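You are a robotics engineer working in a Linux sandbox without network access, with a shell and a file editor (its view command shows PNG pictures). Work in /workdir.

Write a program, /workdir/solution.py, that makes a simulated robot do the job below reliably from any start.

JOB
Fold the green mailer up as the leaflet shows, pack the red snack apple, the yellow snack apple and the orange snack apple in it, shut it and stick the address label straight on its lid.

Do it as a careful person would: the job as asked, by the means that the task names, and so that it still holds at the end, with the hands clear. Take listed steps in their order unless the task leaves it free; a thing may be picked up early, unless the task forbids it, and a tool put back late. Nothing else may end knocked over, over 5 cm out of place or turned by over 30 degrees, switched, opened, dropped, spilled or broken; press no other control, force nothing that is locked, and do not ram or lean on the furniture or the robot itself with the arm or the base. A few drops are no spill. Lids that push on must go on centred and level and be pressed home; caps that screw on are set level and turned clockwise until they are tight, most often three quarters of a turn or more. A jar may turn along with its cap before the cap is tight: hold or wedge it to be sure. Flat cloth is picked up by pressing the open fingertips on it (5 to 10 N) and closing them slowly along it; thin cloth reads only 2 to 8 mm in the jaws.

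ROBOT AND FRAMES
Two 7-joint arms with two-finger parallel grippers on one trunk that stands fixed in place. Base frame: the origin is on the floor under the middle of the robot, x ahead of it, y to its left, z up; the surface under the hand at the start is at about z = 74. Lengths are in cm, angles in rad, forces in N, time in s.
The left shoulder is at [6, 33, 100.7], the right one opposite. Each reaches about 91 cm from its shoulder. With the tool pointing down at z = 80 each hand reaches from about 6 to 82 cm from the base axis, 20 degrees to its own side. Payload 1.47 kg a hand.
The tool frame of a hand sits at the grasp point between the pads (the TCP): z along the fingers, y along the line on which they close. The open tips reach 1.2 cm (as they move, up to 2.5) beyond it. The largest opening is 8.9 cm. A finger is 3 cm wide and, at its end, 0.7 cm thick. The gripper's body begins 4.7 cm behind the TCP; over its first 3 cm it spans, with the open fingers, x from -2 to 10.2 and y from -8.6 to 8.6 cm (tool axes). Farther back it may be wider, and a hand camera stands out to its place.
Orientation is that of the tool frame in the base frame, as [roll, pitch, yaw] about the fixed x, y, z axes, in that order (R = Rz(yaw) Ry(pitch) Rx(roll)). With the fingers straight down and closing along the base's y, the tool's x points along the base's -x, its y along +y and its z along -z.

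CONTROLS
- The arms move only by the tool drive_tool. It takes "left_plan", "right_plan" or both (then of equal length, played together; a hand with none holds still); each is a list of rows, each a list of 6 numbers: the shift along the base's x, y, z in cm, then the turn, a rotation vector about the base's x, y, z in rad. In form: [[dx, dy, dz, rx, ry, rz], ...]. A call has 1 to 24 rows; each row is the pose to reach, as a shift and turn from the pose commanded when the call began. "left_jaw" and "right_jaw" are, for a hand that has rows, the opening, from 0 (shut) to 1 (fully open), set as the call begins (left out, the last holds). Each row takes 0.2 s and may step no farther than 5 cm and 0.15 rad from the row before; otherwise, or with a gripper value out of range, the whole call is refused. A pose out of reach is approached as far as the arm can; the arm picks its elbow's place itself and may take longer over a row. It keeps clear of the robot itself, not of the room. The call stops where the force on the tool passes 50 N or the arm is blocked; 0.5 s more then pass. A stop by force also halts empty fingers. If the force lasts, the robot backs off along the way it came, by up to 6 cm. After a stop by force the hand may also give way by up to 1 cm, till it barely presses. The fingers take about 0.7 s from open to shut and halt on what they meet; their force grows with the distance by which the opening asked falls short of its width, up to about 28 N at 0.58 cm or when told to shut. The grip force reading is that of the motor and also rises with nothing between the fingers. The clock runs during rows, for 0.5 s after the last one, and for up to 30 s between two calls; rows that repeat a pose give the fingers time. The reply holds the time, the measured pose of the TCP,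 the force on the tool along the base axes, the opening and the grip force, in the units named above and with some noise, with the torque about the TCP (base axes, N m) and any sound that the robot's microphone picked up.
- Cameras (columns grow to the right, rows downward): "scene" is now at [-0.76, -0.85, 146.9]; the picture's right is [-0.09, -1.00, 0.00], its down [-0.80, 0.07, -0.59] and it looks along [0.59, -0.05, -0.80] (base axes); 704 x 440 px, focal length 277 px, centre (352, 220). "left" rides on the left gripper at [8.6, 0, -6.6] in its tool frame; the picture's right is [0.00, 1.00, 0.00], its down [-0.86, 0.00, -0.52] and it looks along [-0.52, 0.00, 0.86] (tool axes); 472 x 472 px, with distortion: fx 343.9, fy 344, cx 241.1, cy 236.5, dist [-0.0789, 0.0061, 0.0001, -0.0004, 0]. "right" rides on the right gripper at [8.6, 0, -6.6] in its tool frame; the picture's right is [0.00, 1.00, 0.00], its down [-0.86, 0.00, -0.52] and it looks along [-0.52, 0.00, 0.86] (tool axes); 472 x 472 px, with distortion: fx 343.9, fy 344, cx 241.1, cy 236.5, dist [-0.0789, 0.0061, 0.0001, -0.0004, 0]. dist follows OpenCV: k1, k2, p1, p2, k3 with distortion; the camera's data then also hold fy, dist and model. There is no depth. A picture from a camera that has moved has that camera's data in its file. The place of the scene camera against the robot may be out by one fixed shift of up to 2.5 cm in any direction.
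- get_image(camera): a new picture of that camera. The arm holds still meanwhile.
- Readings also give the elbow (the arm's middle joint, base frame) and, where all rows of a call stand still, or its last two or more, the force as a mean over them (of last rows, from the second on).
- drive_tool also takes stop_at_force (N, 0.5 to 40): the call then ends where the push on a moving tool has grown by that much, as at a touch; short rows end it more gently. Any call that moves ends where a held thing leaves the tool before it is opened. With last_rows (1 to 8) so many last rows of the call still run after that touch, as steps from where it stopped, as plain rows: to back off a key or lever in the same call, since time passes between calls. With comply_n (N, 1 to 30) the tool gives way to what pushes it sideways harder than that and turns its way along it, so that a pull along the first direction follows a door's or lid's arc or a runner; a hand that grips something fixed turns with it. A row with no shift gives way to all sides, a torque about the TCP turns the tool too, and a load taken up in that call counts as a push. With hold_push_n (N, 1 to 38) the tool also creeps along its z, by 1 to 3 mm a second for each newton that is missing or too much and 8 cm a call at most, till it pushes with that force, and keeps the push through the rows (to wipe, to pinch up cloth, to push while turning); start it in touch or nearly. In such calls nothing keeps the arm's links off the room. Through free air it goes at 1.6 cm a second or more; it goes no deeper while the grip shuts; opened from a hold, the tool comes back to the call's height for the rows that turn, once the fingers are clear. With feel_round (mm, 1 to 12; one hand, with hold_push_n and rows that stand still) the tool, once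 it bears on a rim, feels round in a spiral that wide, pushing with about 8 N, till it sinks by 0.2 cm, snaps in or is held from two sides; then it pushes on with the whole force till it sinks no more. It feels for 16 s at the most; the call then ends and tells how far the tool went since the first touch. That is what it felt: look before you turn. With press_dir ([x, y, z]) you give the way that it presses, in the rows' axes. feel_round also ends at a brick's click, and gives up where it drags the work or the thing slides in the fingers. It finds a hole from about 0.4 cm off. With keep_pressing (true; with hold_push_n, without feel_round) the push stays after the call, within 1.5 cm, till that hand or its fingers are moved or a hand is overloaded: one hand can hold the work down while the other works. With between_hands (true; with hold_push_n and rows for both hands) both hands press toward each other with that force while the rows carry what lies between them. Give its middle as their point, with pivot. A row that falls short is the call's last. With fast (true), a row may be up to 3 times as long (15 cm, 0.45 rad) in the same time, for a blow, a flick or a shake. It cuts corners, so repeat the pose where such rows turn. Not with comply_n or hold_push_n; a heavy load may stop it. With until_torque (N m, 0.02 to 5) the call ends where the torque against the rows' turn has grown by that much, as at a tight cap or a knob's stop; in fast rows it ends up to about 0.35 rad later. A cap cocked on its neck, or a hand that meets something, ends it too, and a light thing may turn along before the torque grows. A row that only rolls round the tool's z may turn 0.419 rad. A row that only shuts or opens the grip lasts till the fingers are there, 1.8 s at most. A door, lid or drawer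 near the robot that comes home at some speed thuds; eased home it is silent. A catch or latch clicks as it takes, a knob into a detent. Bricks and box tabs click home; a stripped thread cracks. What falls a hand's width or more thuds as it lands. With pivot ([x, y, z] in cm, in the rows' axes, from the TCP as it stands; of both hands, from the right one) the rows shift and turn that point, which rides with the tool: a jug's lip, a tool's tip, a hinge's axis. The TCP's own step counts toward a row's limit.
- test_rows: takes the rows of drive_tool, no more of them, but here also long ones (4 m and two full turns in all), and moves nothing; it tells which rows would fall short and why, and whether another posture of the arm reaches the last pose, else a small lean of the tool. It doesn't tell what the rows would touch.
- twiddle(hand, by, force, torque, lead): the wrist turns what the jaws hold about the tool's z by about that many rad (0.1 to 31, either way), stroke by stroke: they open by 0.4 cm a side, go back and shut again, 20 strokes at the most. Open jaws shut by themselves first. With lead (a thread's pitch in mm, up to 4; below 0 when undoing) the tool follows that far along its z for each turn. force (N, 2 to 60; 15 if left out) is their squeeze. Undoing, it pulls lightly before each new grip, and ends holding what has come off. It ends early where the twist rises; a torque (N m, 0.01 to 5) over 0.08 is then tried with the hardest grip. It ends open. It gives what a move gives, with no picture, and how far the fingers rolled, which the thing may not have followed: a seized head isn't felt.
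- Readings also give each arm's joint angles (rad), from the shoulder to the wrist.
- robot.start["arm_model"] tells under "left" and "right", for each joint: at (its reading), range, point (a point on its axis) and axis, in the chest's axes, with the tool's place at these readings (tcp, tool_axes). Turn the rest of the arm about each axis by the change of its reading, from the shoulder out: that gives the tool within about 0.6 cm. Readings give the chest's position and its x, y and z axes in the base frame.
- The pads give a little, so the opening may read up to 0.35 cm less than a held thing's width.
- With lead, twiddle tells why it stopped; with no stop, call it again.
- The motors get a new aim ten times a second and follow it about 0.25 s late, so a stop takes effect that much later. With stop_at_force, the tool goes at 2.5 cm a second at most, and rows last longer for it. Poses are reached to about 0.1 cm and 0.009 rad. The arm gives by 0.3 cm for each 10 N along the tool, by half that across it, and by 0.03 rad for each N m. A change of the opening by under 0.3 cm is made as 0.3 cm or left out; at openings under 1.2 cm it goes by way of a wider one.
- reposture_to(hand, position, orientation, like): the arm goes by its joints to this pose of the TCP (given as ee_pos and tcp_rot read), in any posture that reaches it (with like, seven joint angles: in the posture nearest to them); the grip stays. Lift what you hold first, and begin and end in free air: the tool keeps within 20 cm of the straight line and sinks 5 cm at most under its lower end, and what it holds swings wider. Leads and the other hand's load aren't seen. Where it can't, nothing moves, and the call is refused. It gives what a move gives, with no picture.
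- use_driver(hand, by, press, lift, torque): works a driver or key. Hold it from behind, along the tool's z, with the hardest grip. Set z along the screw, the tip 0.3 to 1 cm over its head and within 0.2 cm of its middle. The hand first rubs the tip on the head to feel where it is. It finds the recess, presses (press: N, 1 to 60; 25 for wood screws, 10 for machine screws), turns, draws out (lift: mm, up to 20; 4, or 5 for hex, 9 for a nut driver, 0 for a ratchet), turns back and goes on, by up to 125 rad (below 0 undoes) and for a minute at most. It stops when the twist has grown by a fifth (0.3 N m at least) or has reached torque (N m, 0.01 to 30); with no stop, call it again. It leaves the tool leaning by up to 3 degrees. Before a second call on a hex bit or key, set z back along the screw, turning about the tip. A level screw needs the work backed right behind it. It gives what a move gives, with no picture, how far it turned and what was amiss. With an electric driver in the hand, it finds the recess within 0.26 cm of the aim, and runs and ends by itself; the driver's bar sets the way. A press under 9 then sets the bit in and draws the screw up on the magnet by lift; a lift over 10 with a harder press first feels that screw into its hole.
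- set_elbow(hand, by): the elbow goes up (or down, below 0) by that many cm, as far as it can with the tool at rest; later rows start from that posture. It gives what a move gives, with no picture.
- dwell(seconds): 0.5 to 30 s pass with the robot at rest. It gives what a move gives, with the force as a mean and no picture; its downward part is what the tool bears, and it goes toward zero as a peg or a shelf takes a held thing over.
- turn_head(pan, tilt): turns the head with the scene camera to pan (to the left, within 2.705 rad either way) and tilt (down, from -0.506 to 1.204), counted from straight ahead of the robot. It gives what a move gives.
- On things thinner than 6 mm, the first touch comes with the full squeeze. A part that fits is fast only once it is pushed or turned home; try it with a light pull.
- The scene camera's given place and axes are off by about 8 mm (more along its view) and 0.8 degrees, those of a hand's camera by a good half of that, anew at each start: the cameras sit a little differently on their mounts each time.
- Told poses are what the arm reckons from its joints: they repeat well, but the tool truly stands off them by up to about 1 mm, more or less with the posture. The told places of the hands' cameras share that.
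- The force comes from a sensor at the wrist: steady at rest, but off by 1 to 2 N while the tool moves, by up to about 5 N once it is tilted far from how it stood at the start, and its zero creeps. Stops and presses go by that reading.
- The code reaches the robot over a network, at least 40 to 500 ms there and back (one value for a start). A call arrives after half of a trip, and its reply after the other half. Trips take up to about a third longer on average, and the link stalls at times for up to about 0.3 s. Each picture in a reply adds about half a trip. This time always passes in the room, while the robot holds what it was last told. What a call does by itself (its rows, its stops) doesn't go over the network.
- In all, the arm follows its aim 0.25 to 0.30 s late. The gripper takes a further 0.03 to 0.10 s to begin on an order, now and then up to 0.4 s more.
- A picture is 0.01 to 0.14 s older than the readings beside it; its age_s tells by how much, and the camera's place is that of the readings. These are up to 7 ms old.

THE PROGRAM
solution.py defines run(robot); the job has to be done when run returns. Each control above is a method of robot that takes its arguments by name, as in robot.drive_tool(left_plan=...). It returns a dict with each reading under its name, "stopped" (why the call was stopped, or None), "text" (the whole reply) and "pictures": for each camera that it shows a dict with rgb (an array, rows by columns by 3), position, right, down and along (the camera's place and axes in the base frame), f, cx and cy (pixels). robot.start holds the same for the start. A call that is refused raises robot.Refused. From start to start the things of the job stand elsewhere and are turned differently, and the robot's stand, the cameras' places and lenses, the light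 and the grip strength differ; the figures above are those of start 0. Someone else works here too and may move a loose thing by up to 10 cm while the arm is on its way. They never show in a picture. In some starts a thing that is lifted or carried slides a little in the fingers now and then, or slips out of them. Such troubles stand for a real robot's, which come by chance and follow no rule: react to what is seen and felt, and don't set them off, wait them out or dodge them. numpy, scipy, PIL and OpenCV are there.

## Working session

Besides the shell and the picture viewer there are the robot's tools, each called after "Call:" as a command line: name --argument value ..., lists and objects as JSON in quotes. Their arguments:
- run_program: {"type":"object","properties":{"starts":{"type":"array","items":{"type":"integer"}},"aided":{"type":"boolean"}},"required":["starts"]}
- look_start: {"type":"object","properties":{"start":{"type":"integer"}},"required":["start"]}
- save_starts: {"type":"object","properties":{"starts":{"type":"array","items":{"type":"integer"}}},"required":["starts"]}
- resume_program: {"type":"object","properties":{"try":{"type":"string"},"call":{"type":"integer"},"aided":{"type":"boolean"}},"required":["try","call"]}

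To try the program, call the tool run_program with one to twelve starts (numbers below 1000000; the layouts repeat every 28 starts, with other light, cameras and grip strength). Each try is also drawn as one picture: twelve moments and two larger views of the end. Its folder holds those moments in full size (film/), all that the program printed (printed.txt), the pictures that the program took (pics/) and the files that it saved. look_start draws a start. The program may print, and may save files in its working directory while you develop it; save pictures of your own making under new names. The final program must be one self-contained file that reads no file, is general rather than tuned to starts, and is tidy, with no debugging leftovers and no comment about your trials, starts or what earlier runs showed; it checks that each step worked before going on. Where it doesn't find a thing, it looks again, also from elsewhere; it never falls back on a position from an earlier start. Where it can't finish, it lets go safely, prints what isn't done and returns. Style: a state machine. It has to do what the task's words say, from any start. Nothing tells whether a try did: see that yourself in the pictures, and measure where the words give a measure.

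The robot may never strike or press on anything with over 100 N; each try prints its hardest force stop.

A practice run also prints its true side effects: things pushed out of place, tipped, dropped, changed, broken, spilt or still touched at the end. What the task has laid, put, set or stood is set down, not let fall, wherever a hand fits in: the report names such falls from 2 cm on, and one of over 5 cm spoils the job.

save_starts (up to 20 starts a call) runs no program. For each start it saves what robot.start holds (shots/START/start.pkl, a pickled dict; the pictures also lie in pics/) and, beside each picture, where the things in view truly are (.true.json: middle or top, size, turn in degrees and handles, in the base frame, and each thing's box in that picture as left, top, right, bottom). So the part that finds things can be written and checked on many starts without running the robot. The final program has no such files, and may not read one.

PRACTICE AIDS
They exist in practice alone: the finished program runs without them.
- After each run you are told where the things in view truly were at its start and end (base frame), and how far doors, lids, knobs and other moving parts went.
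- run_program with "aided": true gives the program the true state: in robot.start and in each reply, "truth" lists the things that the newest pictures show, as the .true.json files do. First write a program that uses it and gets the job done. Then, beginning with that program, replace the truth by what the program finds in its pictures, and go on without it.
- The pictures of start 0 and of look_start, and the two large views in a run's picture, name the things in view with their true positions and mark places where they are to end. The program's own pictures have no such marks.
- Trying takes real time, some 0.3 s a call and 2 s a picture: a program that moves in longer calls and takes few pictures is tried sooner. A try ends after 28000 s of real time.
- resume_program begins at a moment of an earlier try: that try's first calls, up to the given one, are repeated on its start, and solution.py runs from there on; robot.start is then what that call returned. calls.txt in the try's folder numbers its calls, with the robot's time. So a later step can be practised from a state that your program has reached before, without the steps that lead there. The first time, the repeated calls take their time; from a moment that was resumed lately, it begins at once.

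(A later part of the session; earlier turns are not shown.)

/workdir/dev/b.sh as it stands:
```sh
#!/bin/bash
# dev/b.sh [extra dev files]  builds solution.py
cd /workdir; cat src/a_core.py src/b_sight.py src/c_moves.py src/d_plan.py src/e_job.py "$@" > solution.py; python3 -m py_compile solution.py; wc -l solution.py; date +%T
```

```bash
cd /workdir && cat dev/r.py && dev/b.sh dev/log.py dev/r.py && cat src/a_core.py
```

```text
DEV_TRIES = 3
2296 solution.py
15:02:20
"""Folds the mailer, packs the three apples, shuts the lid and sticks the label on it."""
import collections
import contextlib
import functools
import itertools
import math
import re

import cv2
import numpy as np
from scipy.optimize import least_squares
from scipy.spatial import cKDTree
from scipy.spatial.transform import Rotation

X, Y, UP = np.eye(3)
OPEN = 8.89
TABLE = 74.0


class Trouble(Exception):
    """A step did not go as planned. It may name an earlier step to go back to."""

    def __init__(self, what, back_to=None):
        super().__init__(what)
        self.back_to = back_to


# ---------------------------------------------------------------- geometry

def vec(*values):
    return np.array(values, float)


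def sin(degrees):
    return math.sin(math.radians(degrees))


def cos(degrees):
    return math.cos(math.radians(degrees))


def signed(degrees):
    return (degrees + 180) % 360 - 180


def norm(v):
    return float(np.linalg.norm(v))


def unit(v):
    return np.asarray(v, float) / norm(v)


def spin(rotvec):
    return Rotation.from_rotvec(rotvec).as_matrix()


def rot(axis, degrees):
    return spin(unit(axis) * math.radians(degrees))


def turn_between(first, second):
    return Rotation.from_matrix(second @ first.T).as_rotvec()


def axes(fingers, camera):
    """Tool axes from the direction of the fingers and the side that the camera is on."""
    z = unit(fingers)
    x = unit(np.asarray(camera, float) - z * (z @ camera))
    return np.column_stack([x, np.cross(z, x), z])


def tip_reach(gap):
    """How far the fingertips stand out beyond the TCP at an opening."""
    return math.sqrt(5.5 ** 2 - (gap / 2 - 0.9) ** 2) - 2.99


class Pose:
    """Place and axes of a tool in the base frame."""

    def __init__(self, p, R):
        self.p, self.R = np.asarray(p, float), R

    def __add__(self, shift):
        return Pose(self.p + shift, self.R)

    def back(self, distance):
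        return self + -distance * self.R[:, 2]

    def near(self, other, distance, radians):
        return norm(self.p - other.p) < distance and norm(turn_between(self.R, other.R)) < radians

    def turned(self, centre, R):
        return Pose(centre + R @ (self.p - centre), R @ self.R)

    def carried(self, start, end):
        """This pose, taken along as another one goes from start to end."""
        return self.turned(start.p, end.R @ start.R.T) + (end.p - start.p)

    def steps_to(self, goal, step, turn):
        rotvec = turn_between(self.R, goal.R)
        n = max(1, math.ceil(max(norm(goal.p - self.p) / step, norm(rotvec) / turn) - 1e-6))
        return [Pose(self.p + (goal.p - self.p) * i / n, spin(rotvec * i / n) @ self.R)
                for i in range(1, n + 1)]


ORIGIN = Pose(np.zeros(3), np.eye(3))


class Frame:
    """A level frame; mirrored (side -1), it lets one set of moves serve both sides."""

    def __init__(self, x, y, yaw, side=1, z=TABLE):
        self.x, self.y, self.yaw = x, y, yaw
        self.origin = vec(x, y, z)
        self.R = rot(UP, yaw) * vec(side, 1, 1)

    def side(self, side):
        return Frame(self.x, self.y, self.yaw, side)

    def near(self, other, distance, degrees):
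        return norm(self.origin - other.origin) < distance and abs(signed(self.yaw - other.yaw)) < degrees

    def point(self, *local):
        return self.origin + self.R @ vec(*local)

    def along(self, *local):
        return self.R @ vec(*local)

    def local(self, point):
        return (np.asarray(point) - self.origin) @ self.R

    def tip(self, point, fingers, camera, gap=0.0, pad=None):
        """The pose with the fingertips, or the tip on the side named by pad, at a point."""
        R = axes(self.along(*fingers), self.along(*camera))
        p = self.point(*point) - R[:, 2] * tip_reach(gap)
        if pad is not None:
            p -= R[:, 1] * np.sign(R[:, 1] @ self.along(*pad)) * gap / 2
        return Pose(p, R)

    def touch(self, point, normal, fingers, camera):
        """The pose with the leading corner of the shut fingertips at a point of a face."""
        R = axes(fingers, camera)
        lead = R[:, :2] @ (vec(1.45, 0.7) * np.clip(8 * normal @ R[:, :2], -1, 1))
        return self.tip(vec(*point) + lead, fingers, camera)


# ---------------------------------------------------------------- the arms

@functools.lru_cache
def hand_shape(gap):
    """Points on the fingers, the camera and the wrist, in the tool frame."""
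    reach, half = tip_reach(gap), gap / 2
    finger = [(half + 0.7, reach), (half + 1, reach - 2.5), (half + 2.2, reach - 4.3), (half + 3.7, reach - 5.8),
              (max(half + 4.1, 5.5), -7), (max(half + 2.5, 5.5), -9)]
    points = [(x, side * y, z) for x in (-1.6, 1.6) for side in (-1, 1) for y, z in finger]
    points += itertools.product((6.5, 10.2), (-2.3, 2.3), (-4.7, -7.4, -10))
    points += [(4.6 * cos(a), 4.6 * sin(a), z) for a in range(0, 360, 45) for z in range(-30, -9, 4)]
    return np.array(points)


def hand_points(pose, gap):
    return hand_shape(round(gap, 1)) @ pose.R.T + pose.p


class Kinematics:
    """Forward and inverse kinematics of one arm."""

    def __init__(self, model, chest):
        self.at = np.array(model['at'])
        self.limits = np.array(model['range'])
        self.points = np.array(model['point']) + chest
        self.axes = np.array([unit(a) for a in model['axis']])
        self.tool = Pose(np.array(model['tcp']) + chest, np.array(model['tool_axes']).T)

    def chain(self, q):
        R, shift, points, joint_axes = np.eye(3), np.zeros(3), [], []
        for point, axis, turn in zip(self.points, self.axes, spin(self.axes * (q - self.at)[:, None])):
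            points.append(R @ point + shift)
            joint_axes.append(R @ axis)
            shift = shift + R @ (point - turn @ point)
            R = R @ turn
        return Pose(R @ self.tool.p + shift, R @ self.tool.R), np.array(points), np.array(joint_axes)

    def refine(self, goal, q, rounds):
        """Damped steps toward the goal that also bring the elbow upright."""
        for left in range(rounds, -1, -1):
            now, points, joint_axes = self.chain(q)
            error = np.r_[(goal.p - now.p) / 30, turn_between(now.R, goal.R)]
            if left == 0:
                return q, norm(error)
            J = np.r_[np.cross(joint_axes, now.p - points).T / 30, joint_axes.T]
            inverse = J.T @ np.linalg.inv(J @ J.T + 1e-3 * np.eye(6))
            upright = -0.4 * q[2] * np.eye(7)[2] * (left > 3)
            dq = inverse @ error + upright - inverse @ (J @ upright)
            q = q + dq / max(1, np.abs(dq).max() / 0.4)
            q[:6] = np.clip(q[:6], self.limits[:6, 0] + 0.03, self.limits[:6, 1] - 0.03)

    def posture(self, goal):
        """Joint angles at the goal with the elbow up and the wrist bent down, or None."""
        reach = goal.p - self.points[0]
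        heading = math.atan2(reach[1], reach[0]) * self.axes[0][2]
        for roll in (0.0, 1.2, -1.2):
            q = vec(heading, 0.2, 0, 1.5, roll, 1.1, 0)
            twist = self.chain(q)[0].R.T @ goal.R
            q[6] = -math.atan2(twist[1, 0] - twist[0, 1], twist[0, 0] + twist[1, 1]) * np.sign(
                -self.axes[6] @ self.tool.R[:, 2])
            q, error = self.refine(goal, q, 22)
            if error < 5e-3 and q[5] > 0:
                q[6] = (q[6] + math.pi) % (2 * math.pi) - math.pi
                return q
        return None

    def passes(self, way):
        """How many of these poses the arm gets through, with some room left in its joints."""
        q = self.posture(way[0])
        if q is None:
            return 0
        for count, (start, end) in enumerate(zip(way[:1] + way, way)):
            for pose in start.steps_to(end, 6, 0.25):
                q, error = self.refine(pose, q, 4)
                if error > 0.01 or not 0.5 < q[3] < 2.95 or q[5] < 0.15 or max(abs(q[4]), abs(q[6])) > 2.92:
                    return count
        return len(way)

    def follows(self, way):
        return self.passes(way) == len(way)


class Arm:
    """One arm: its readings, and the rows that take it somewhere."""

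    def __init__(self, bot, name, model, chest):
        self.bot, self.name = bot, name
        self.side = 1 if name == 'right' else -1
        self.kinematics = Kinematics(model, chest)
        self.shoulder = self.kinematics.points[0]
        self.aim, self.jaw = self.pose, OPEN

    def reading(self, key):
        return np.array(self.bot.reply[f'{self.name}_{key}'], float)

    @property
    def pose(self):
        return Pose(self.reading('ee_pos'), Rotation.from_euler('xyz', self.reading('tcp_rot')).as_matrix())

    @property
    def force(self):
        return self.reading('wrist_force')

    @property
    def gap(self):
        return float(self.reading('finger_gap'))

    @property
    def tip(self):
        return self.pose.back(-tip_reach(self.gap)).p

    @property
    def links(self):
        """Points along the arm, from its shoulder to its fingers."""
        joints = np.r_[self.kinematics.chain(self.reading('joint angles'))[1], [self.pose.back(5).p]]
        return np.concatenate([np.linspace(start, end, 8) for start, end in zip(joints, joints[1:])])

    def line(self, *way, step=3.0, turn=0.14):
        """Rows straight through the given poses."""
        rows = [self.aim]
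        for pose in way:
            rows += rows[-1].steps_to(pose, step, turn)
        return rows[1:]

    def route(self, goal, *via):
        """Rows through free air: the TCP passes the via points while the joints turn evenly."""
        first, last = self.reading('joint angles'), self.kinematics.posture(goal)
        if last is None:
            raise Trouble(f'the {self.name} arm cannot reach {goal.p.round()}')
        last[6] = np.clip(last[6], -3.0, 3.0)
        points = np.array([self.aim.p, *via, goal.p])
        run = np.r_[0, np.cumsum(np.linalg.norm(np.diff(points, axis=0), axis=1))]
        shares = np.linspace(0, 1, 61)
        turns = [self.kinematics.chain(first + s * (last - first))[0].R for s in shares]
        off_first, off_last = turn_between(turns[0], self.aim.R), turn_between(turns[-1], goal.R)
        dense = [Pose([np.interp(s * run[-1], run, points[:, i]) for i in range(3)],
                      spin((1 - s) * off_first + s * off_last) @ R) for s, R in zip(shares, turns)]
        cost = np.r_[0, np.cumsum([max(norm(b.p - a.p) / 4.8, norm(turn_between(a.R, b.R)) / 0.146) + 1e-9
                                   for a, b in zip(dense, dense[1:])])]
        rows = []
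        for place in np.interp(np.linspace(0, cost[-1], math.ceil(cost[-1]) + 1)[1:], cost, np.arange(61)):
            i = min(int(place), 59)
            a, b, share = dense[i], dense[i + 1], place - i
            rows.append(Pose(a.p + share * (b.p - a.p), spin(share * turn_between(a.R, b.R)) @ a.R))
        return rows

    def free_route(self, goal, *via, gap=None):
        """The route to a goal, or a detour where that would brush against something."""
        def room(poses):
            return self.bot.clearance(self, np.concatenate(
                [hand_points(pose, max(self.gap, gap or 0)) for pose in poses]))

        start, end = self.aim.p, goal.p
        outward = -self.side * Y
        shifts = [size * unit(way) for size in (6, 12, 18) for way in (UP, outward, -X, UP + outward, outward - X)]
        detours = [via] + [detour for shift in shifts
                           for detour in ([(start + end) / 2 + shift], [start + shift, end + shift])]
        enough, routes = min(2.5, room([self.aim, goal]) - 0.3), []
        for detour in detours:
            rows = self.route(goal, *detour)
            routes.append((min(room(rows), enough) - 20 * (not self.kinematics.follows(rows[1:-1] or rows)), rows))
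            if routes[-1][0] >= enough:
                break
        return max(routes, key=lambda route: route[0])[1]

    def move(self, *way, gap=None, step=3.0, turn=0.14, **options):
        return self.bot.play({self: self.line(*way, step=step, turn=turn)}, {self: gap}, **options)

    def travel(self, goal, *via, gap=None):
        self.bot.travel({self: self.free_route(goal, *via, gap=gap)}, gap)

    def swing_to(self, goal):
        """Goes to a pose by the joints, and so brings the elbow upright."""
        self.bot.reply = self.bot.robot.reposture_to(
            hand=self.name, position=goal.p.tolist(), orientation=Rotation.from_matrix(goal.R).as_euler('xyz').tolist(),
            like=self.kinematics.posture(goal).tolist())
        self.aim = self.pose

    def grip(self, gap):
        return self.bot.play({self: [self.aim]}, {self: gap})

    def press(self, pose, force):
        """Sets the fingertips down at a pose and bears on them with that force."""
        self.move(pose + 0.5 * UP)
        idle = self.force[2]
        self.move(pose + -0.2 * UP, step=0.25)
        self.bear(idle + force)

    def bear(self, force):
        """Goes down or up a little till the upward force on the tool reads about so much."""
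        for _ in range(5):
            miss = force - self.force[2]
            if abs(miss) < 2.5:
                return
            self.move(self.aim + -UP * np.clip(miss / 32, -0.3, 0.3))


class Bot:
    """Both arms, played together."""

    def __init__(self, robot, clearance):
        self.robot, self.reply, self.clearance, self.clicks = robot, robot.start, clearance, 0
        chest = np.array(robot.start['chest position'])
        self.left, self.right = self.arms = [
            Arm(self, name, robot.start['arm_model'][name], chest) for name in ('left', 'right')]

    def other(self, arm):
        return self.left if arm is self.right else self.right

    def play(self, plans, gaps=None, **options):
        """Runs the rows, and tells whether a touch that was asked for ended them. Any other stop is trouble,
        unless card has only sprung out of open jaws, or an arm that touches nothing has lagged at its goal."""
        count = max(map(len, plans.values()))
        plans = {arm: (plan + plan[-1:] * count)[:count] for arm, plan in plans.items()}
        call = dict(options)
        for arm, plan in plans.items():
            call[f'{arm.name}_plan'] = [np.r_[pose.p - arm.aim.p, turn_between(arm.aim.R, pose.R)].tolist()
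                                        for pose in plan[:24]]
            if gaps and gaps.get(arm) is not None:
                arm.jaw = gaps[arm]
                call[f'{arm.name}_jaw'] = min(1.0, arm.jaw / OPEN)
        self.reply = self.robot.drive_tool(**call)
        self.clicks += self.reply['text'].partition('heard:')[2].split('\n')[0].count('click')
        stopped, done = self.reply['stopped'] or '', min(count, 24)
        short = [arm.name for arm, plan in plans.items() if not arm.pose.near(plan[done - 1], 2.0, 0.1)]
        for arm in self.arms if stopped else plans:
            arm.aim = arm.pose if stopped or short else plans[arm][done - 1]
        named = [arm for arm in self.arms if f'{arm.name} hand' in stopped] or plans
        sprung = 'left the tool' in stopped and all(arm.jaw > 1 for arm in named)
        lagged = 'blocked' in stopped and not short and all(norm(arm.force) < 8 for arm in named)
        if sprung and (row := re.search(r'row (\d+)', stopped)):
            done = min(int(row[1]), done)
            return self.play({arm: arm.line(plan[done - 1]) + plan[done:] for arm, plan in plans.items()},
                             gaps, **options)
        if stopped and 'stop_at_force' in options and not re.search('limit|blocked|left the tool', stopped):
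            return True
        if short or stopped and not (sprung or lagged):
            raise Trouble(stopped or f'the {short[0]} arm fell short')
        return done < count and self.play(
            {arm: arm.line(plan[done], step=4.9, turn=0.149) + plan[done + 1:] for arm, plan in plans.items()},
            **options)

    def travel(self, plans, gap=None):
        """Runs rows through free air, and there makes up for what stops have shifted the arms' aims."""
        self.play(plans, dict.fromkeys(plans, gap))
        if any(norm(arm.pose.p - arm.aim.p) > 0.15 for arm in plans):
            self.reply = self.robot.dwell(seconds=0.5)
            for arm in plans:
                arm.aim = arm.pose
```

```bash
cd /workdir && cat src/b_sight.py
```

```text
# ---------------------------------------------------------------- seeing

class View:
    """One picture with its camera, and the kinds of colour in it."""

    def __init__(self, camera, picture):
        self.camera = camera
        self.position = np.array(picture['position'], float)
        self.axes = np.column_stack([picture[key] for key in ('right', 'down', 'along')])
        self.focal = vec(picture['f'], picture.get('fy', picture['f']))
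        self.centre = vec(picture['cx'], picture['cy']) - 0.5
        self.dist = np.array(picture.get('dist', np.zeros(5)), float)
        rgb = cv2.GaussianBlur(np.asarray(picture['rgb'], np.float32), (0, 0), 0.7) + 4
        self.shape = rgb.shape[:2]
        lowest = rgb.min(axis=2)
        grey = lowest > 0.72 * rgb.max(axis=2)
        white = np.median(rgb[grey & (lowest >= np.percentile(lowest[grey], 60))], axis=0)
        red, green, blue = np.moveaxis(rgb / white, 2, 0)
        low, high = np.minimum(np.minimum(red, green), blue), np.maximum(np.maximum(red, green), blue)
        self.level = red
        self.colours = {
            'card': (green > 1.22 * red) & (blue > 0.58 * green) & (blue < 1.03 * green) & (green > 0.09),
            'pale': (low > 0.45) & (low > 0.76 * high),
            'dark': (high < 0.55) & (green < 1.22 * red) & (blue > 0.9 * green) & (red < 1.25 * green),
            'fruit': (red > 1.55 * blue) & (red > 1.1 * green) & (red > 0.3)}

    def card(self):
        """Where the card shows, without specks and without the leaflet's small drawings of it."""
        _, labels, stats, _ = cv2.connectedComponentsWithStats(self.colours['card'].astype(np.uint8))
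        return self.colours['card'] & (stats[:, 4] > 300)[labels]

    def place(self, mounts):
        """The camera's place and axes, corrected for how it sits on its mount."""
        error = np.array([mounts[self.camera, i] for i in range(6)])
        return self.position + self.axes @ error[:3], self.axes @ spin(error[3:])

    def project(self, points, mounts):
        position, R = self.place(mounts)
        local = (points - position) @ R
        flat = local[..., :2] / np.maximum(local[..., 2:], 0.5)
        r = np.minimum((flat ** 2).sum(axis=-1, keepdims=True), 2.0)
        k1, k2, _, _, k3 = self.dist
        return self.centre + self.focal * flat * (1 + r * (k1 + r * (k2 + r * k3)))

    def rays(self, pixels, mounts):
        position, R = self.place(mounts)
        flat = cv2.undistortPoints(((pixels - self.centre) / self.focal).reshape(-1, 1, 2), np.eye(3),
                                   self.dist * vec(1, 1, 0, 0, 1)).reshape(-1, 2)
        rays = np.c_[flat, np.ones(len(flat))] @ R.T
        return position, rays / np.linalg.norm(rays, axis=1, keepdims=True)

    def chart(self, colour, points, mounts):
        """Whether each of a grid of points shows that colour."""
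        return sample(self.colours[colour], self.project(points, mounts)) > 0.5


def sample(image, pixels):
    pixels = np.clip(pixels, -9, 9999).astype(np.float32)
    return cv2.remap(image.astype(np.float32), pixels[..., 0], pixels[..., 1], cv2.INTER_LINEAR)


def grid(xs, ys, z):
    x, y = np.meshgrid(xs, ys, indexing='ij')
    return np.stack([x, y, np.full(x.shape, float(z))], axis=-1)


def mirrored(half):
    return half + [(-x, y) for x, y in half[::-1]]


def rectangle(x0, x1, y0, y1):
    return [(x0, y0), (x1, y0), (x1, y1), (x0, y1)]


class Sheet:
    """Flat panels joined by hinges. A state gives its x, y and yaw and each hinge's angle."""

    def __init__(self, panels, height, thickness, colour):
        self.panels, self.height, self.thickness, self.colour = panels, height, thickness, colour
        self.corners, self.rims = [], []
        for _, _, _, outline in panels.values():
            corners = np.c_[outline, np.zeros(len(outline))]
            rims = []
            for start, end in zip(corners, np.roll(corners, -1, axis=0)):
                count = max(1, round(norm(end - start) / 0.8))
                rims += [(start + (end - start) * (i + 0.5) / count, unit(end - start)) for i in range(count)]
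            self.corners.append(corners)
            self.rims.append(np.array(rims))

    def frames(self, state):
        root = state.get('root', ORIGIN)
        frames = {None: (root.R @ rot(UP, state['yaw']), root.p + root.R @ vec(state['x'], state['y'], self.height))}
        for name, (parent, hinge, outward, _) in self.panels.items():
            R, shift = frames[parent]
            turn, hinge = rot(np.cross(outward, UP), state.get(name, 0)), vec(*hinge, 0)
            frames[name] = R @ turn, shift + R @ (hinge - turn @ hinge)
        return [frames[name] for name in self.panels]

    def rim(self, state):
        """Points along the panels' edges on both faces, and the edges' directions."""
        frames = self.frames(state)
        points = np.concatenate([rims[:, 0] @ R.T + shift + self.thickness / 2 * vec(-1, 1)[:, None, None] * R[:, 2]
                                 for (R, shift), rims in zip(frames, self.rims)], axis=1)
        return points, np.concatenate([rims[:, 1] @ R.T for (R, _), rims in zip(frames, self.rims)])

    def surface(self, state):
        """Points on the panels' edges and in their middles."""
        return np.concatenate([np.r_[rims[::2, 0], corners.mean(axis=0, keepdims=True)] @ R.T + shift
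                               for (R, shift), rims, corners in zip(self.frames(state), self.rims, self.corners)])

    def silhouette(self, state, view):
        mask = np.zeros(view.shape, np.uint8)
        for (R, shift), corners in zip(self.frames(state), self.corners):
            slab = corners @ R.T + shift + self.thickness / 2 * vec(-1, 1)[:, None, None] * R[:, 2]
            pixels = np.clip(view.project(slab.reshape(-1, 3), state), -2000, 2000)
            cv2.fillConvexPoly(mask, cv2.convexHull((pixels * 8).round().astype(np.int32)), 1, shift=3)
        return mask > 0

    def edges(self, state, view, background, reach):
        """Looks across the silhouette for the sheet's edge. Gives which rim points were met and where."""
        faces, directions = self.rim(state)
        pixels = view.project(faces, state)
        along = view.project(faces[0] + 0.1 * directions, state) - pixels[0]
        across = along[:, ::-1] * vec(1, -1) / (np.linalg.norm(along, axis=1, keepdims=True) + 1e-9)
        normals, index = np.r_[across, -across], np.tile(np.arange(len(across)), 2)
        face = (((pixels[1] - pixels[0])[index] * normals).sum(axis=1) > 0).astype(int)
        start = pixels[face, index]
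        covered = sample(self.silhouette(state, view), start[:, None] + normals[:, None] * vec(-2, 2, 4, 6)[:, None])
        keep = (covered[:, 0] > 0.5) & (covered[:, 1:].max(axis=1) < 0.3)
        if not keep.any():
            return np.zeros(0, int), np.zeros(0, int), np.zeros((0, 2)), np.zeros((0, 2))
        face, index, start, normals = face[keep], index[keep], start[keep], normals[keep]
        offsets = np.arange(-reach - 3, reach + 3.1, 0.5)
        lines = start[:, None] + normals[:, None] * offsets[:, None]
        level = sample(view.level, lines)
        valid = (sample(view.colours[self.colour], lines)[:, :-12] > 0.6) & (
            sample(view.colours[background], lines)[:, 12:] > 0.6)
        slope = np.abs(level[:, 7:-5] - level[:, 5:-7])
        best = (slope * valid / (1 + (offsets[6:-6] / (1.5 * reach)) ** 2)).argmax(axis=1)
        rows, near = np.arange(len(best))[:, None], np.clip(best[:, None] + np.arange(-2, 3), 0, slope.shape[1] - 1)
        weights = slope[rows, near] ** 3 + 1e-12
        found = start + normals * ((offsets[6:-6][near] * weights).sum(axis=1) / weights.sum(axis=1))[:, None]
        met = (valid & (slope > 0.04))[rows[:, 0], best]
        return face[met], index[met], found[met], normals[met]

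    def fit(self, state, spreads, views, background='pale', reaches=(14, 8, 4, 3)):
        """Adjusts the values named in spreads to the pictures. Also tells how many rim points agree."""
        names, scale = list(spreads), np.array(list(spreads.values()), float)
        first, change = np.array([state[name] for name in names], float), np.zeros(len(names))

        def adjusted(change):
            return {**state, **dict(zip(names, first + change * scale))}

        def misses(change):
            trial = adjusted(change)
            faces = self.rim(trial)[0]
            return np.concatenate([((view.project(faces[face, index], trial) - found) * normals).sum(axis=1)
                                   for view, (face, index, found, normals) in zip(views, edges)])

        for reach in reaches:
            edges = [self.edges(adjusted(change), view, background, reach) for view in views]
            miss = misses(change)
            slopes = np.column_stack([misses(change + 0.01 * step) - miss for step in np.eye(len(names))]) / 0.01
            step = np.zeros(len(names))
            for width in np.geomspace(reach, reach / 4, 6):
                weights = 0.3 / (1 + ((miss + slopes @ step) / width) ** 2) ** 2
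                step = -np.linalg.solve(slopes.T * weights @ slopes + np.eye(len(names)),
                                        slopes.T * weights @ miss + change)
            change = change + step
        return adjusted(change), int((np.abs(misses(change)) < 1.5).sum())


def mailer_panels():
    """The die-cut blank (X along the box, Y toward its lid): parent, hinge point, way outward, outline."""
    panels = {
        'base': (None, (0, 0), X, rectangle(-10.33, 10.33, -5.9, 5.9)),
        'front': ('base', (0, -5.9), -Y, rectangle(-10, 10, -12.8, -5.9)),
        'back': ('base', (0, 5.9), Y, rectangle(-10, 10, 5.9, 12.78)),
        'lid': ('back', (0, 12.78), Y, rectangle(-9.2, 9.2, 12.78, 24.27)),
        'tuck': ('lid', (0, 24.27), Y, mirrored([(8.7, 24.27), (8.7, 28.6), (8.4, 29.6), (7.7, 30.3), (6.7, 30.6)]))}
    ear = [(10, 6.1), (15.35, 6.5), (15.35, 11), (13, 12.33), (10, 12.55)]
    wing = [(9.2, 13.05), (11.1, 13.65), (13.2, 15.4), (15.1, 17.9), (15.1, 21.45), (9.2, 23.55)]
    for side in (1, -1):
        for name, parent, hinge, outline in (
                ('outer', 'base', 10.33, rectangle(10.33, 17.23, -5.95, 5.95)),
                ('top', ('outer', side), 17.23, rectangle(17.23, 17.91, -5.95, 5.95)),
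                ('inner', ('top', side), 17.91, [(17.91, -5.6), (24.55, -5.25), (24.55, 5.25), (17.91, 5.6)]),
                ('front ear', 'front', 10, [(x, -y) for x, y in ear]),
                ('back ear', 'back', 10, ear),
                ('wing', 'lid', 9.2, wing)):
            panels[name, side] = (parent, (side * hinge, 0), side * X, [(side * x, y) for x, y in outline])
    return panels


MAILER = Sheet(mailer_panels(), TABLE + 0.15, 0.3, 'card')
FEEDER_TOP = 7.5
LABEL = Sheet({'held': (None, (0, 0), X, rectangle(-5, -1.67, -5, -1.67)),
               'droop': ('held', (0, -1.67), Y, rectangle(-5, -1.67, -1.67, 5)),
               'sag': ('droop', (-1.67, 0), X, rectangle(-1.67, 1.67, -5, 5)),
               'curl': ('sag', (1.67, 0), X, rectangle(1.67, 5, -5, 5))}, TABLE + FEEDER_TOP, 0.02, 'pale')
FEEDER = Sheet({'block': (None, (0, 0), X, rectangle(-6, 6, -2, 8.3))}, TABLE + 3.7, 7.4, 'dark')
APPLE = 2.65


def place_of(state):
    return {key: state[key] for key in ('x', 'y', 'yaw')}


def frame_of(state):
    return Frame(state['x'], state['y'], state['yaw'])


def placed(state, frame):
    return {**state, 'x': frame.x, 'y': frame.y, 'yaw': frame.yaw}


def grown(mask, cells):
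    disc = cv2.getStructuringElement(cv2.MORPH_ELLIPSE, (2 * cells + 1, 2 * cells + 1))
    return cv2.dilate(mask.astype(np.uint8), disc) > 0


def largest_patch(mask):
    _, labels, stats, _ = cv2.connectedComponentsWithStats(mask.astype(np.uint8))
    return labels == 1 + stats[1:, 4].argmax() if len(stats) > 1 else mask


def best_match(picture, pattern_at):
    """Slides and turns a pattern over a chart. Gives the score, the cell and the angle of the best place."""
    best = (-np.inf, None, None)
    for yaw in range(-180, 180, 4):
        scores = cv2.filter2D(picture.astype(np.float32), -1, pattern_at(yaw), borderType=cv2.BORDER_CONSTANT)
        if scores.max() > best[0]:
            best = (scores.max(), np.unravel_index(scores.argmax(), scores.shape), yaw)
    return best


def stamp(outlines, yaw, half, cell):
    """Outlines turned by yaw and drawn about the middle of a small chart."""
    size = round(half / cell)
    chart = np.zeros((2 * size + 1, 2 * size + 1), np.uint8)
    for outline in outlines:
        cells = np.array(outline)[:, :2] @ rot(UP, yaw)[:2, :2].T / cell + size
        cv2.fillPoly(chart, [(cells[:, ::-1] * 8).round().astype(np.int32)], 1, shift=3)
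    return chart.astype(np.float32)


def spot_blank(view, mounts):
    """The rough place of the flat blank anywhere on the table, or None."""
    points = grid(np.arange(10, 110), np.arange(-70, 60), TABLE)
    chart = view.chart('card', points, mounts) - 0.5 * view.chart('pale', points, mounts)
    score, cell, yaw = best_match(chart, lambda yaw: stamp(MAILER.corners, yaw, 33, 1))
    return {'x': points[cell][0], 'y': points[cell][1], 'yaw': yaw} if score > 500 else None


def spot_label(view, mounts):
    """The rough place of the label on its dark feeder, or None."""
    points = grid(np.arange(22, 95, 0.5), np.arange(-25, 70, 0.5), TABLE + FEEDER_TOP)
    dark, pale = view.chart('dark', points, mounts), view.chart('pale', points, mounts)

    def pattern(yaw):
        paper = stamp([rectangle(-4.6, 4.6, -5, 4.6)], yaw, 12, 0.5)
        block = stamp([rectangle(-5.8, 5.8, -1.5, 8)], yaw, 12, 0.5) * (
            1 - stamp([rectangle(-4.9, 4.9, -5, 5)], yaw, 12, 0.5))
        return block / block.sum() - paper / paper.sum()

    score, cell, yaw = best_match(dark.astype(float) - pale, pattern)
    trials = [LABEL.fit({**mounts, 'x': points[cell][0], 'y': points[cell][1], 'yaw': (yaw + turn) % 360 - 180},
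                        {'x': 1, 'y': 1, 'yaw': 6}, [view], 'dark', (6, 4, 3))[0] for turn in (0, 90, 180, 270)]

    def likeness(state):
        block = FEEDER.silhouette(state, view) & ~LABEL.silhouette(state, view)
        return view.colours['dark'][block].sum() - view.colours['pale'][block].sum()

    return place_of(max(trials, key=likeness)) if score > 0.9 else None


def feeder_has_left(view, state, arms):
    """Whether the feeder's place shows no feeder, as far as no arm hides it."""
    block = np.uint8(~grown(~FEEDER.silhouette(state, view) | LABEL.silhouette(state, view), 1))
    for point in np.concatenate([arm.links for arm in arms]):
        depth = (point - view.position) @ view.axes[:, 2]
        if depth > 10:
            cv2.circle(block, view.project(point, state).astype(int).tolist(), int(12 * view.focal[0] / depth), 0, -1)
    return block.sum() > 150 and view.colours['pale'][block > 0].mean() > 0.3


def spot_apples(view, mounts):
    """The middles of the apples that stand on the table, from their round outlines."""
    mask = cv2.morphologyEx(view.colours['fruit'].astype(np.uint8), cv2.MORPH_OPEN, np.ones((3, 3), np.uint8))
    height, apples = TABLE + APPLE, []
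    for contour in cv2.findContours(mask, cv2.RETR_EXTERNAL, cv2.CHAIN_APPROX_NONE)[0]:
        blob = cv2.drawContours(np.zeros_like(mask), [contour], 0, 1, -1)
        depth = cv2.distanceTransform(np.pad(blob, 1), cv2.DIST_L2, 5)[1:-1, 1:-1]
        eye, rim = view.rays(contour[:, 0].astype(float), mounts)
        while depth.max() > 4:
            row, column = np.unravel_index(depth.argmax(), depth.shape)
            ray = view.rays(vec(column, row), mounts)[1][0]
            distance = (height - eye[2]) / min(ray[2], -0.05)
            radius = APPLE * view.focal[0] / distance
            if not 0.65 * radius < depth.max() < 1.5 * radius:
                break
            cv2.circle(depth, (int(column), int(row)), round(1.25 * radius), 0, -1)
            fit = least_squares(lambda xy: np.linalg.norm(np.cross(rim, vec(*xy, height) - eye), axis=1) - APPLE,
                                (eye + distance * ray)[:2], loss='cauchy', f_scale=0.25)
            if (np.abs(fit.fun) < 0.45).sum() > 2.2 * radius and 20 < fit.x[0] < 100 and abs(fit.x[1]) < 75:
                apples.append(fit.x)
    return apples


class Room:
    """What stays where it is: the table's edges, the wall on its right, the leaflet and the label feeder."""

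    CELL, BLUR, WALL_GAP = 0.25, 1.5, 7
    POINTS = grid(np.arange(15, 115, CELL), np.arange(-95, 95, CELL), TABLE)

    def __init__(self, view, state, feeder, apples):
        self.feeder = frame_of(feeder)
        xs, ys = self.POINTS[:, 0, 0], self.POINTS[0, :, 1]
        pixels = view.project(self.POINTS, state)
        level = cv2.GaussianBlur(view.level, (0, 0), 0.8)
        plain = view.colours['pale'] & (np.hypot(*np.gradient(level)) < 0.02 * level)
        covered = sample(grown(MAILER.silhouette(state, view) | FEEDER.silhouette({**state, **feeder}, view), 5),
                         pixels) > 0.5
        for apple in apples:
            covered |= np.linalg.norm(self.POINTS[..., :2] - apple, axis=-1) < 7
        plain = sample(plain, pixels) > 0.5
        top = largest_patch(grown(~grown(~(plain | covered), 4), 4))
        bare = grown(top & plain, 6) & view.chart('pale', self.POINTS, state)
        columns = np.flatnonzero((top & plain).sum(axis=0) > 60)
        front = xs[bare[:, columns].argmax(axis=0)]
        if len(columns) < 200:
            raise Trouble('the table top is not in sight')
        self.line = vec(0, np.percentile(front, 35))
        for width in (3, 1.5, 0.7):
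            near = np.abs(front - self.edge(ys[columns])) < width
            self.line = np.polyfit(ys[columns][near], front[near], 1)
        depth = self.POINTS[..., 0] - self.edge(self.POINTS[..., 1])
        self.right = float(np.median(ys[bare[(xs > self.edge(0) + 12) & (xs < self.edge(0) + 36)].argmax(axis=1)]))
        clutter = ~top & (depth > 25) & (depth < 64) & (ys > self.right + 3) & (ys < ys[columns[-1]] - 10)
        leaflet = np.zeros(top.shape, np.uint8)
        cells = cv2.findNonZero(largest_patch(grown(~grown(~clutter, 8), 8)).astype(np.uint8))
        if cells is not None:
            cv2.fillConvexPoly(leaflet, cv2.convexHull(cells), 1)
        leaflet = np.maximum.accumulate(leaflet)
        outside, inside = (cv2.distanceTransform(mask, cv2.DIST_L2, 5) for mask in (1 - leaflet, leaflet))
        self.to_leaflet = self.CELL * (outside - inside) + self.BLUR

    def edge(self, y):
        """The x of the table's front edge."""
        return np.polyval(self.line, y)

    def clearance(self, points):
        """How near the points come to the feeder, the wall or the leaflet, which leans back."""
        beyond = np.abs(self.feeder.local(points) - vec(0, 3.15, 0)) - vec(6, 5.15, FEEDER_TOP)
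        height = points[:, 2:] - TABLE
        cells = ((points[:, :2] - height * vec(0.35, 0) - self.POINTS[0, 0, :2]) / self.CELL).astype(int)
        cells = np.clip(cells, 0, np.array(self.to_leaflet.shape) - 1)
        return min(np.linalg.norm(np.maximum(beyond, 0), axis=1).min(), self.to_leaflet[tuple(cells.T)].min(),
                   points[:, 1].min() - self.right + self.WALL_GAP)


class Eyes:
    """The cameras, and what they have shown of the mailer."""

    CAMERAS = {'scene': 1.0, 'left': 0.6, 'right': 0.6}

    def __init__(self, robot):
        self.robot, self.views, self.shapes, self.loose = robot, [], [], []
        self.state = dict.fromkeys([*MAILER.panels, *itertools.product(self.CAMERAS, range(6))], 0.0)

    @property
    def box(self):
        return frame_of(self.state)

    def view(self, camera):
        return View(camera, self.robot.get_image(camera=camera)['pictures'][camera])

    def calibrate(self, views):
        """Finds the flat blank and the errors of the cameras' mounts together."""
        spreads = {'x': 3, 'y': 3, 'yaw': 5}
        for camera, scale in self.CAMERAS.items():
            spreads.update({(camera, i): scale * spread for i, spread in enumerate((0.6, 0.6, 1.2) + 3 * (0.014,))})
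        state, count = MAILER.fit(self.state, spreads, views, reaches=(30, 20, 14, 8, 4, 3, 3))
        if min(MAILER.fit(state, {'x': 0.01}, [view], reaches=(3,))[1] for view in views) < 35:
            raise Trouble('the pictures of the blank do not agree')
        self.state = state

    def stray(self, state):
        """The share of the card near the mailer in the scene picture that lies outside its outline."""
        distance = cv2.distanceTransform(np.uint8(~MAILER.silhouette(state, self.views[0])), cv2.DIST_L2, 3)
        near = distance[self.views[0].card & (distance < 50)]
        return (near > 3).sum() / max(len(near), 1)

    def foresee(self, *shapes, loose=()):
        """Notes the shapes that the next piece of work may leave, the intended one first."""
        now = {hinge: self.state[hinge] for hinge in MAILER.panels}
        self.shapes, self.loose = [{**now, **shape} for shape in (*shapes, {})], list(loose)

    def track(self, arms, loose=()):
        """Looks with the head and these arms. Finds the mailer's place, the likeliest shape and the loose hinges."""
        self.views = [self.view(camera) for camera in ('scene', *(arm.name for arm in arms))]
        shapes, loose = self.shapes or [{}], list(dict.fromkeys([*self.loose, *loose]))
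        spreads = {'x': 1.5, 'y': 1.5, 'yaw': 4, **dict.fromkeys(loose, 6)}

        def fitted(state):
            state = MAILER.fit(state, spreads, self.views, reaches=(14, 8))[0]
            for hinge in loose:
                trials = {turn: {**state, hinge: state[hinge] + turn} for turn in range(-18, 19, 3)}
                state = trials[min(trials, key=lambda turn: self.mismatch(trials[turn]) + 0.0006 * abs(turn))]
            return MAILER.fit(state, spreads, self.views, reaches=(8, 4, 3))

        def likeliest(state):
            fits = [fitted({**state, **shape}) for shape in shapes]
            return min(fits, key=lambda fit: self.mismatch(fit[0]) - 0.004 * (fit is fits[0]))

        state, count = likeliest(self.state)
        if count < 50 or self.stray(state) > 0.04:
            trials = [MAILER.fit({**state, 'x': self.box.x + dx, 'y': self.box.y + dy, 'yaw': self.box.yaw + turn},
                                 {'x': 5, 'y': 5, 'yaw': 12}, self.views[:1], reaches=(20, 14, 8))[0]
                      for dx, dy, turn in itertools.product((-7, 0, 7), (-7, 0, 7), (-20, 0, 20))]
            state, count = likeliest(min([state, *trials], key=self.mismatch))
        if count < 50 or self.stray(state) > 0.15:
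            raise Trouble('the mailer does not look as expected')
        self.state = state
        if arms:
            self.shapes, self.loose = [], []
        return self.box

    def mismatch(self, state):
        """How many pixels of the last pictures speak against a state, as a share of the mailer's own."""
        total = 0
        for view in self.views:
            drawn = MAILER.silhouette(state, view)
            total += ((drawn & view.colours['pale']).sum() + (view.card & ~drawn).sum()) / max(view.card.sum(), 2000)
        return total
```

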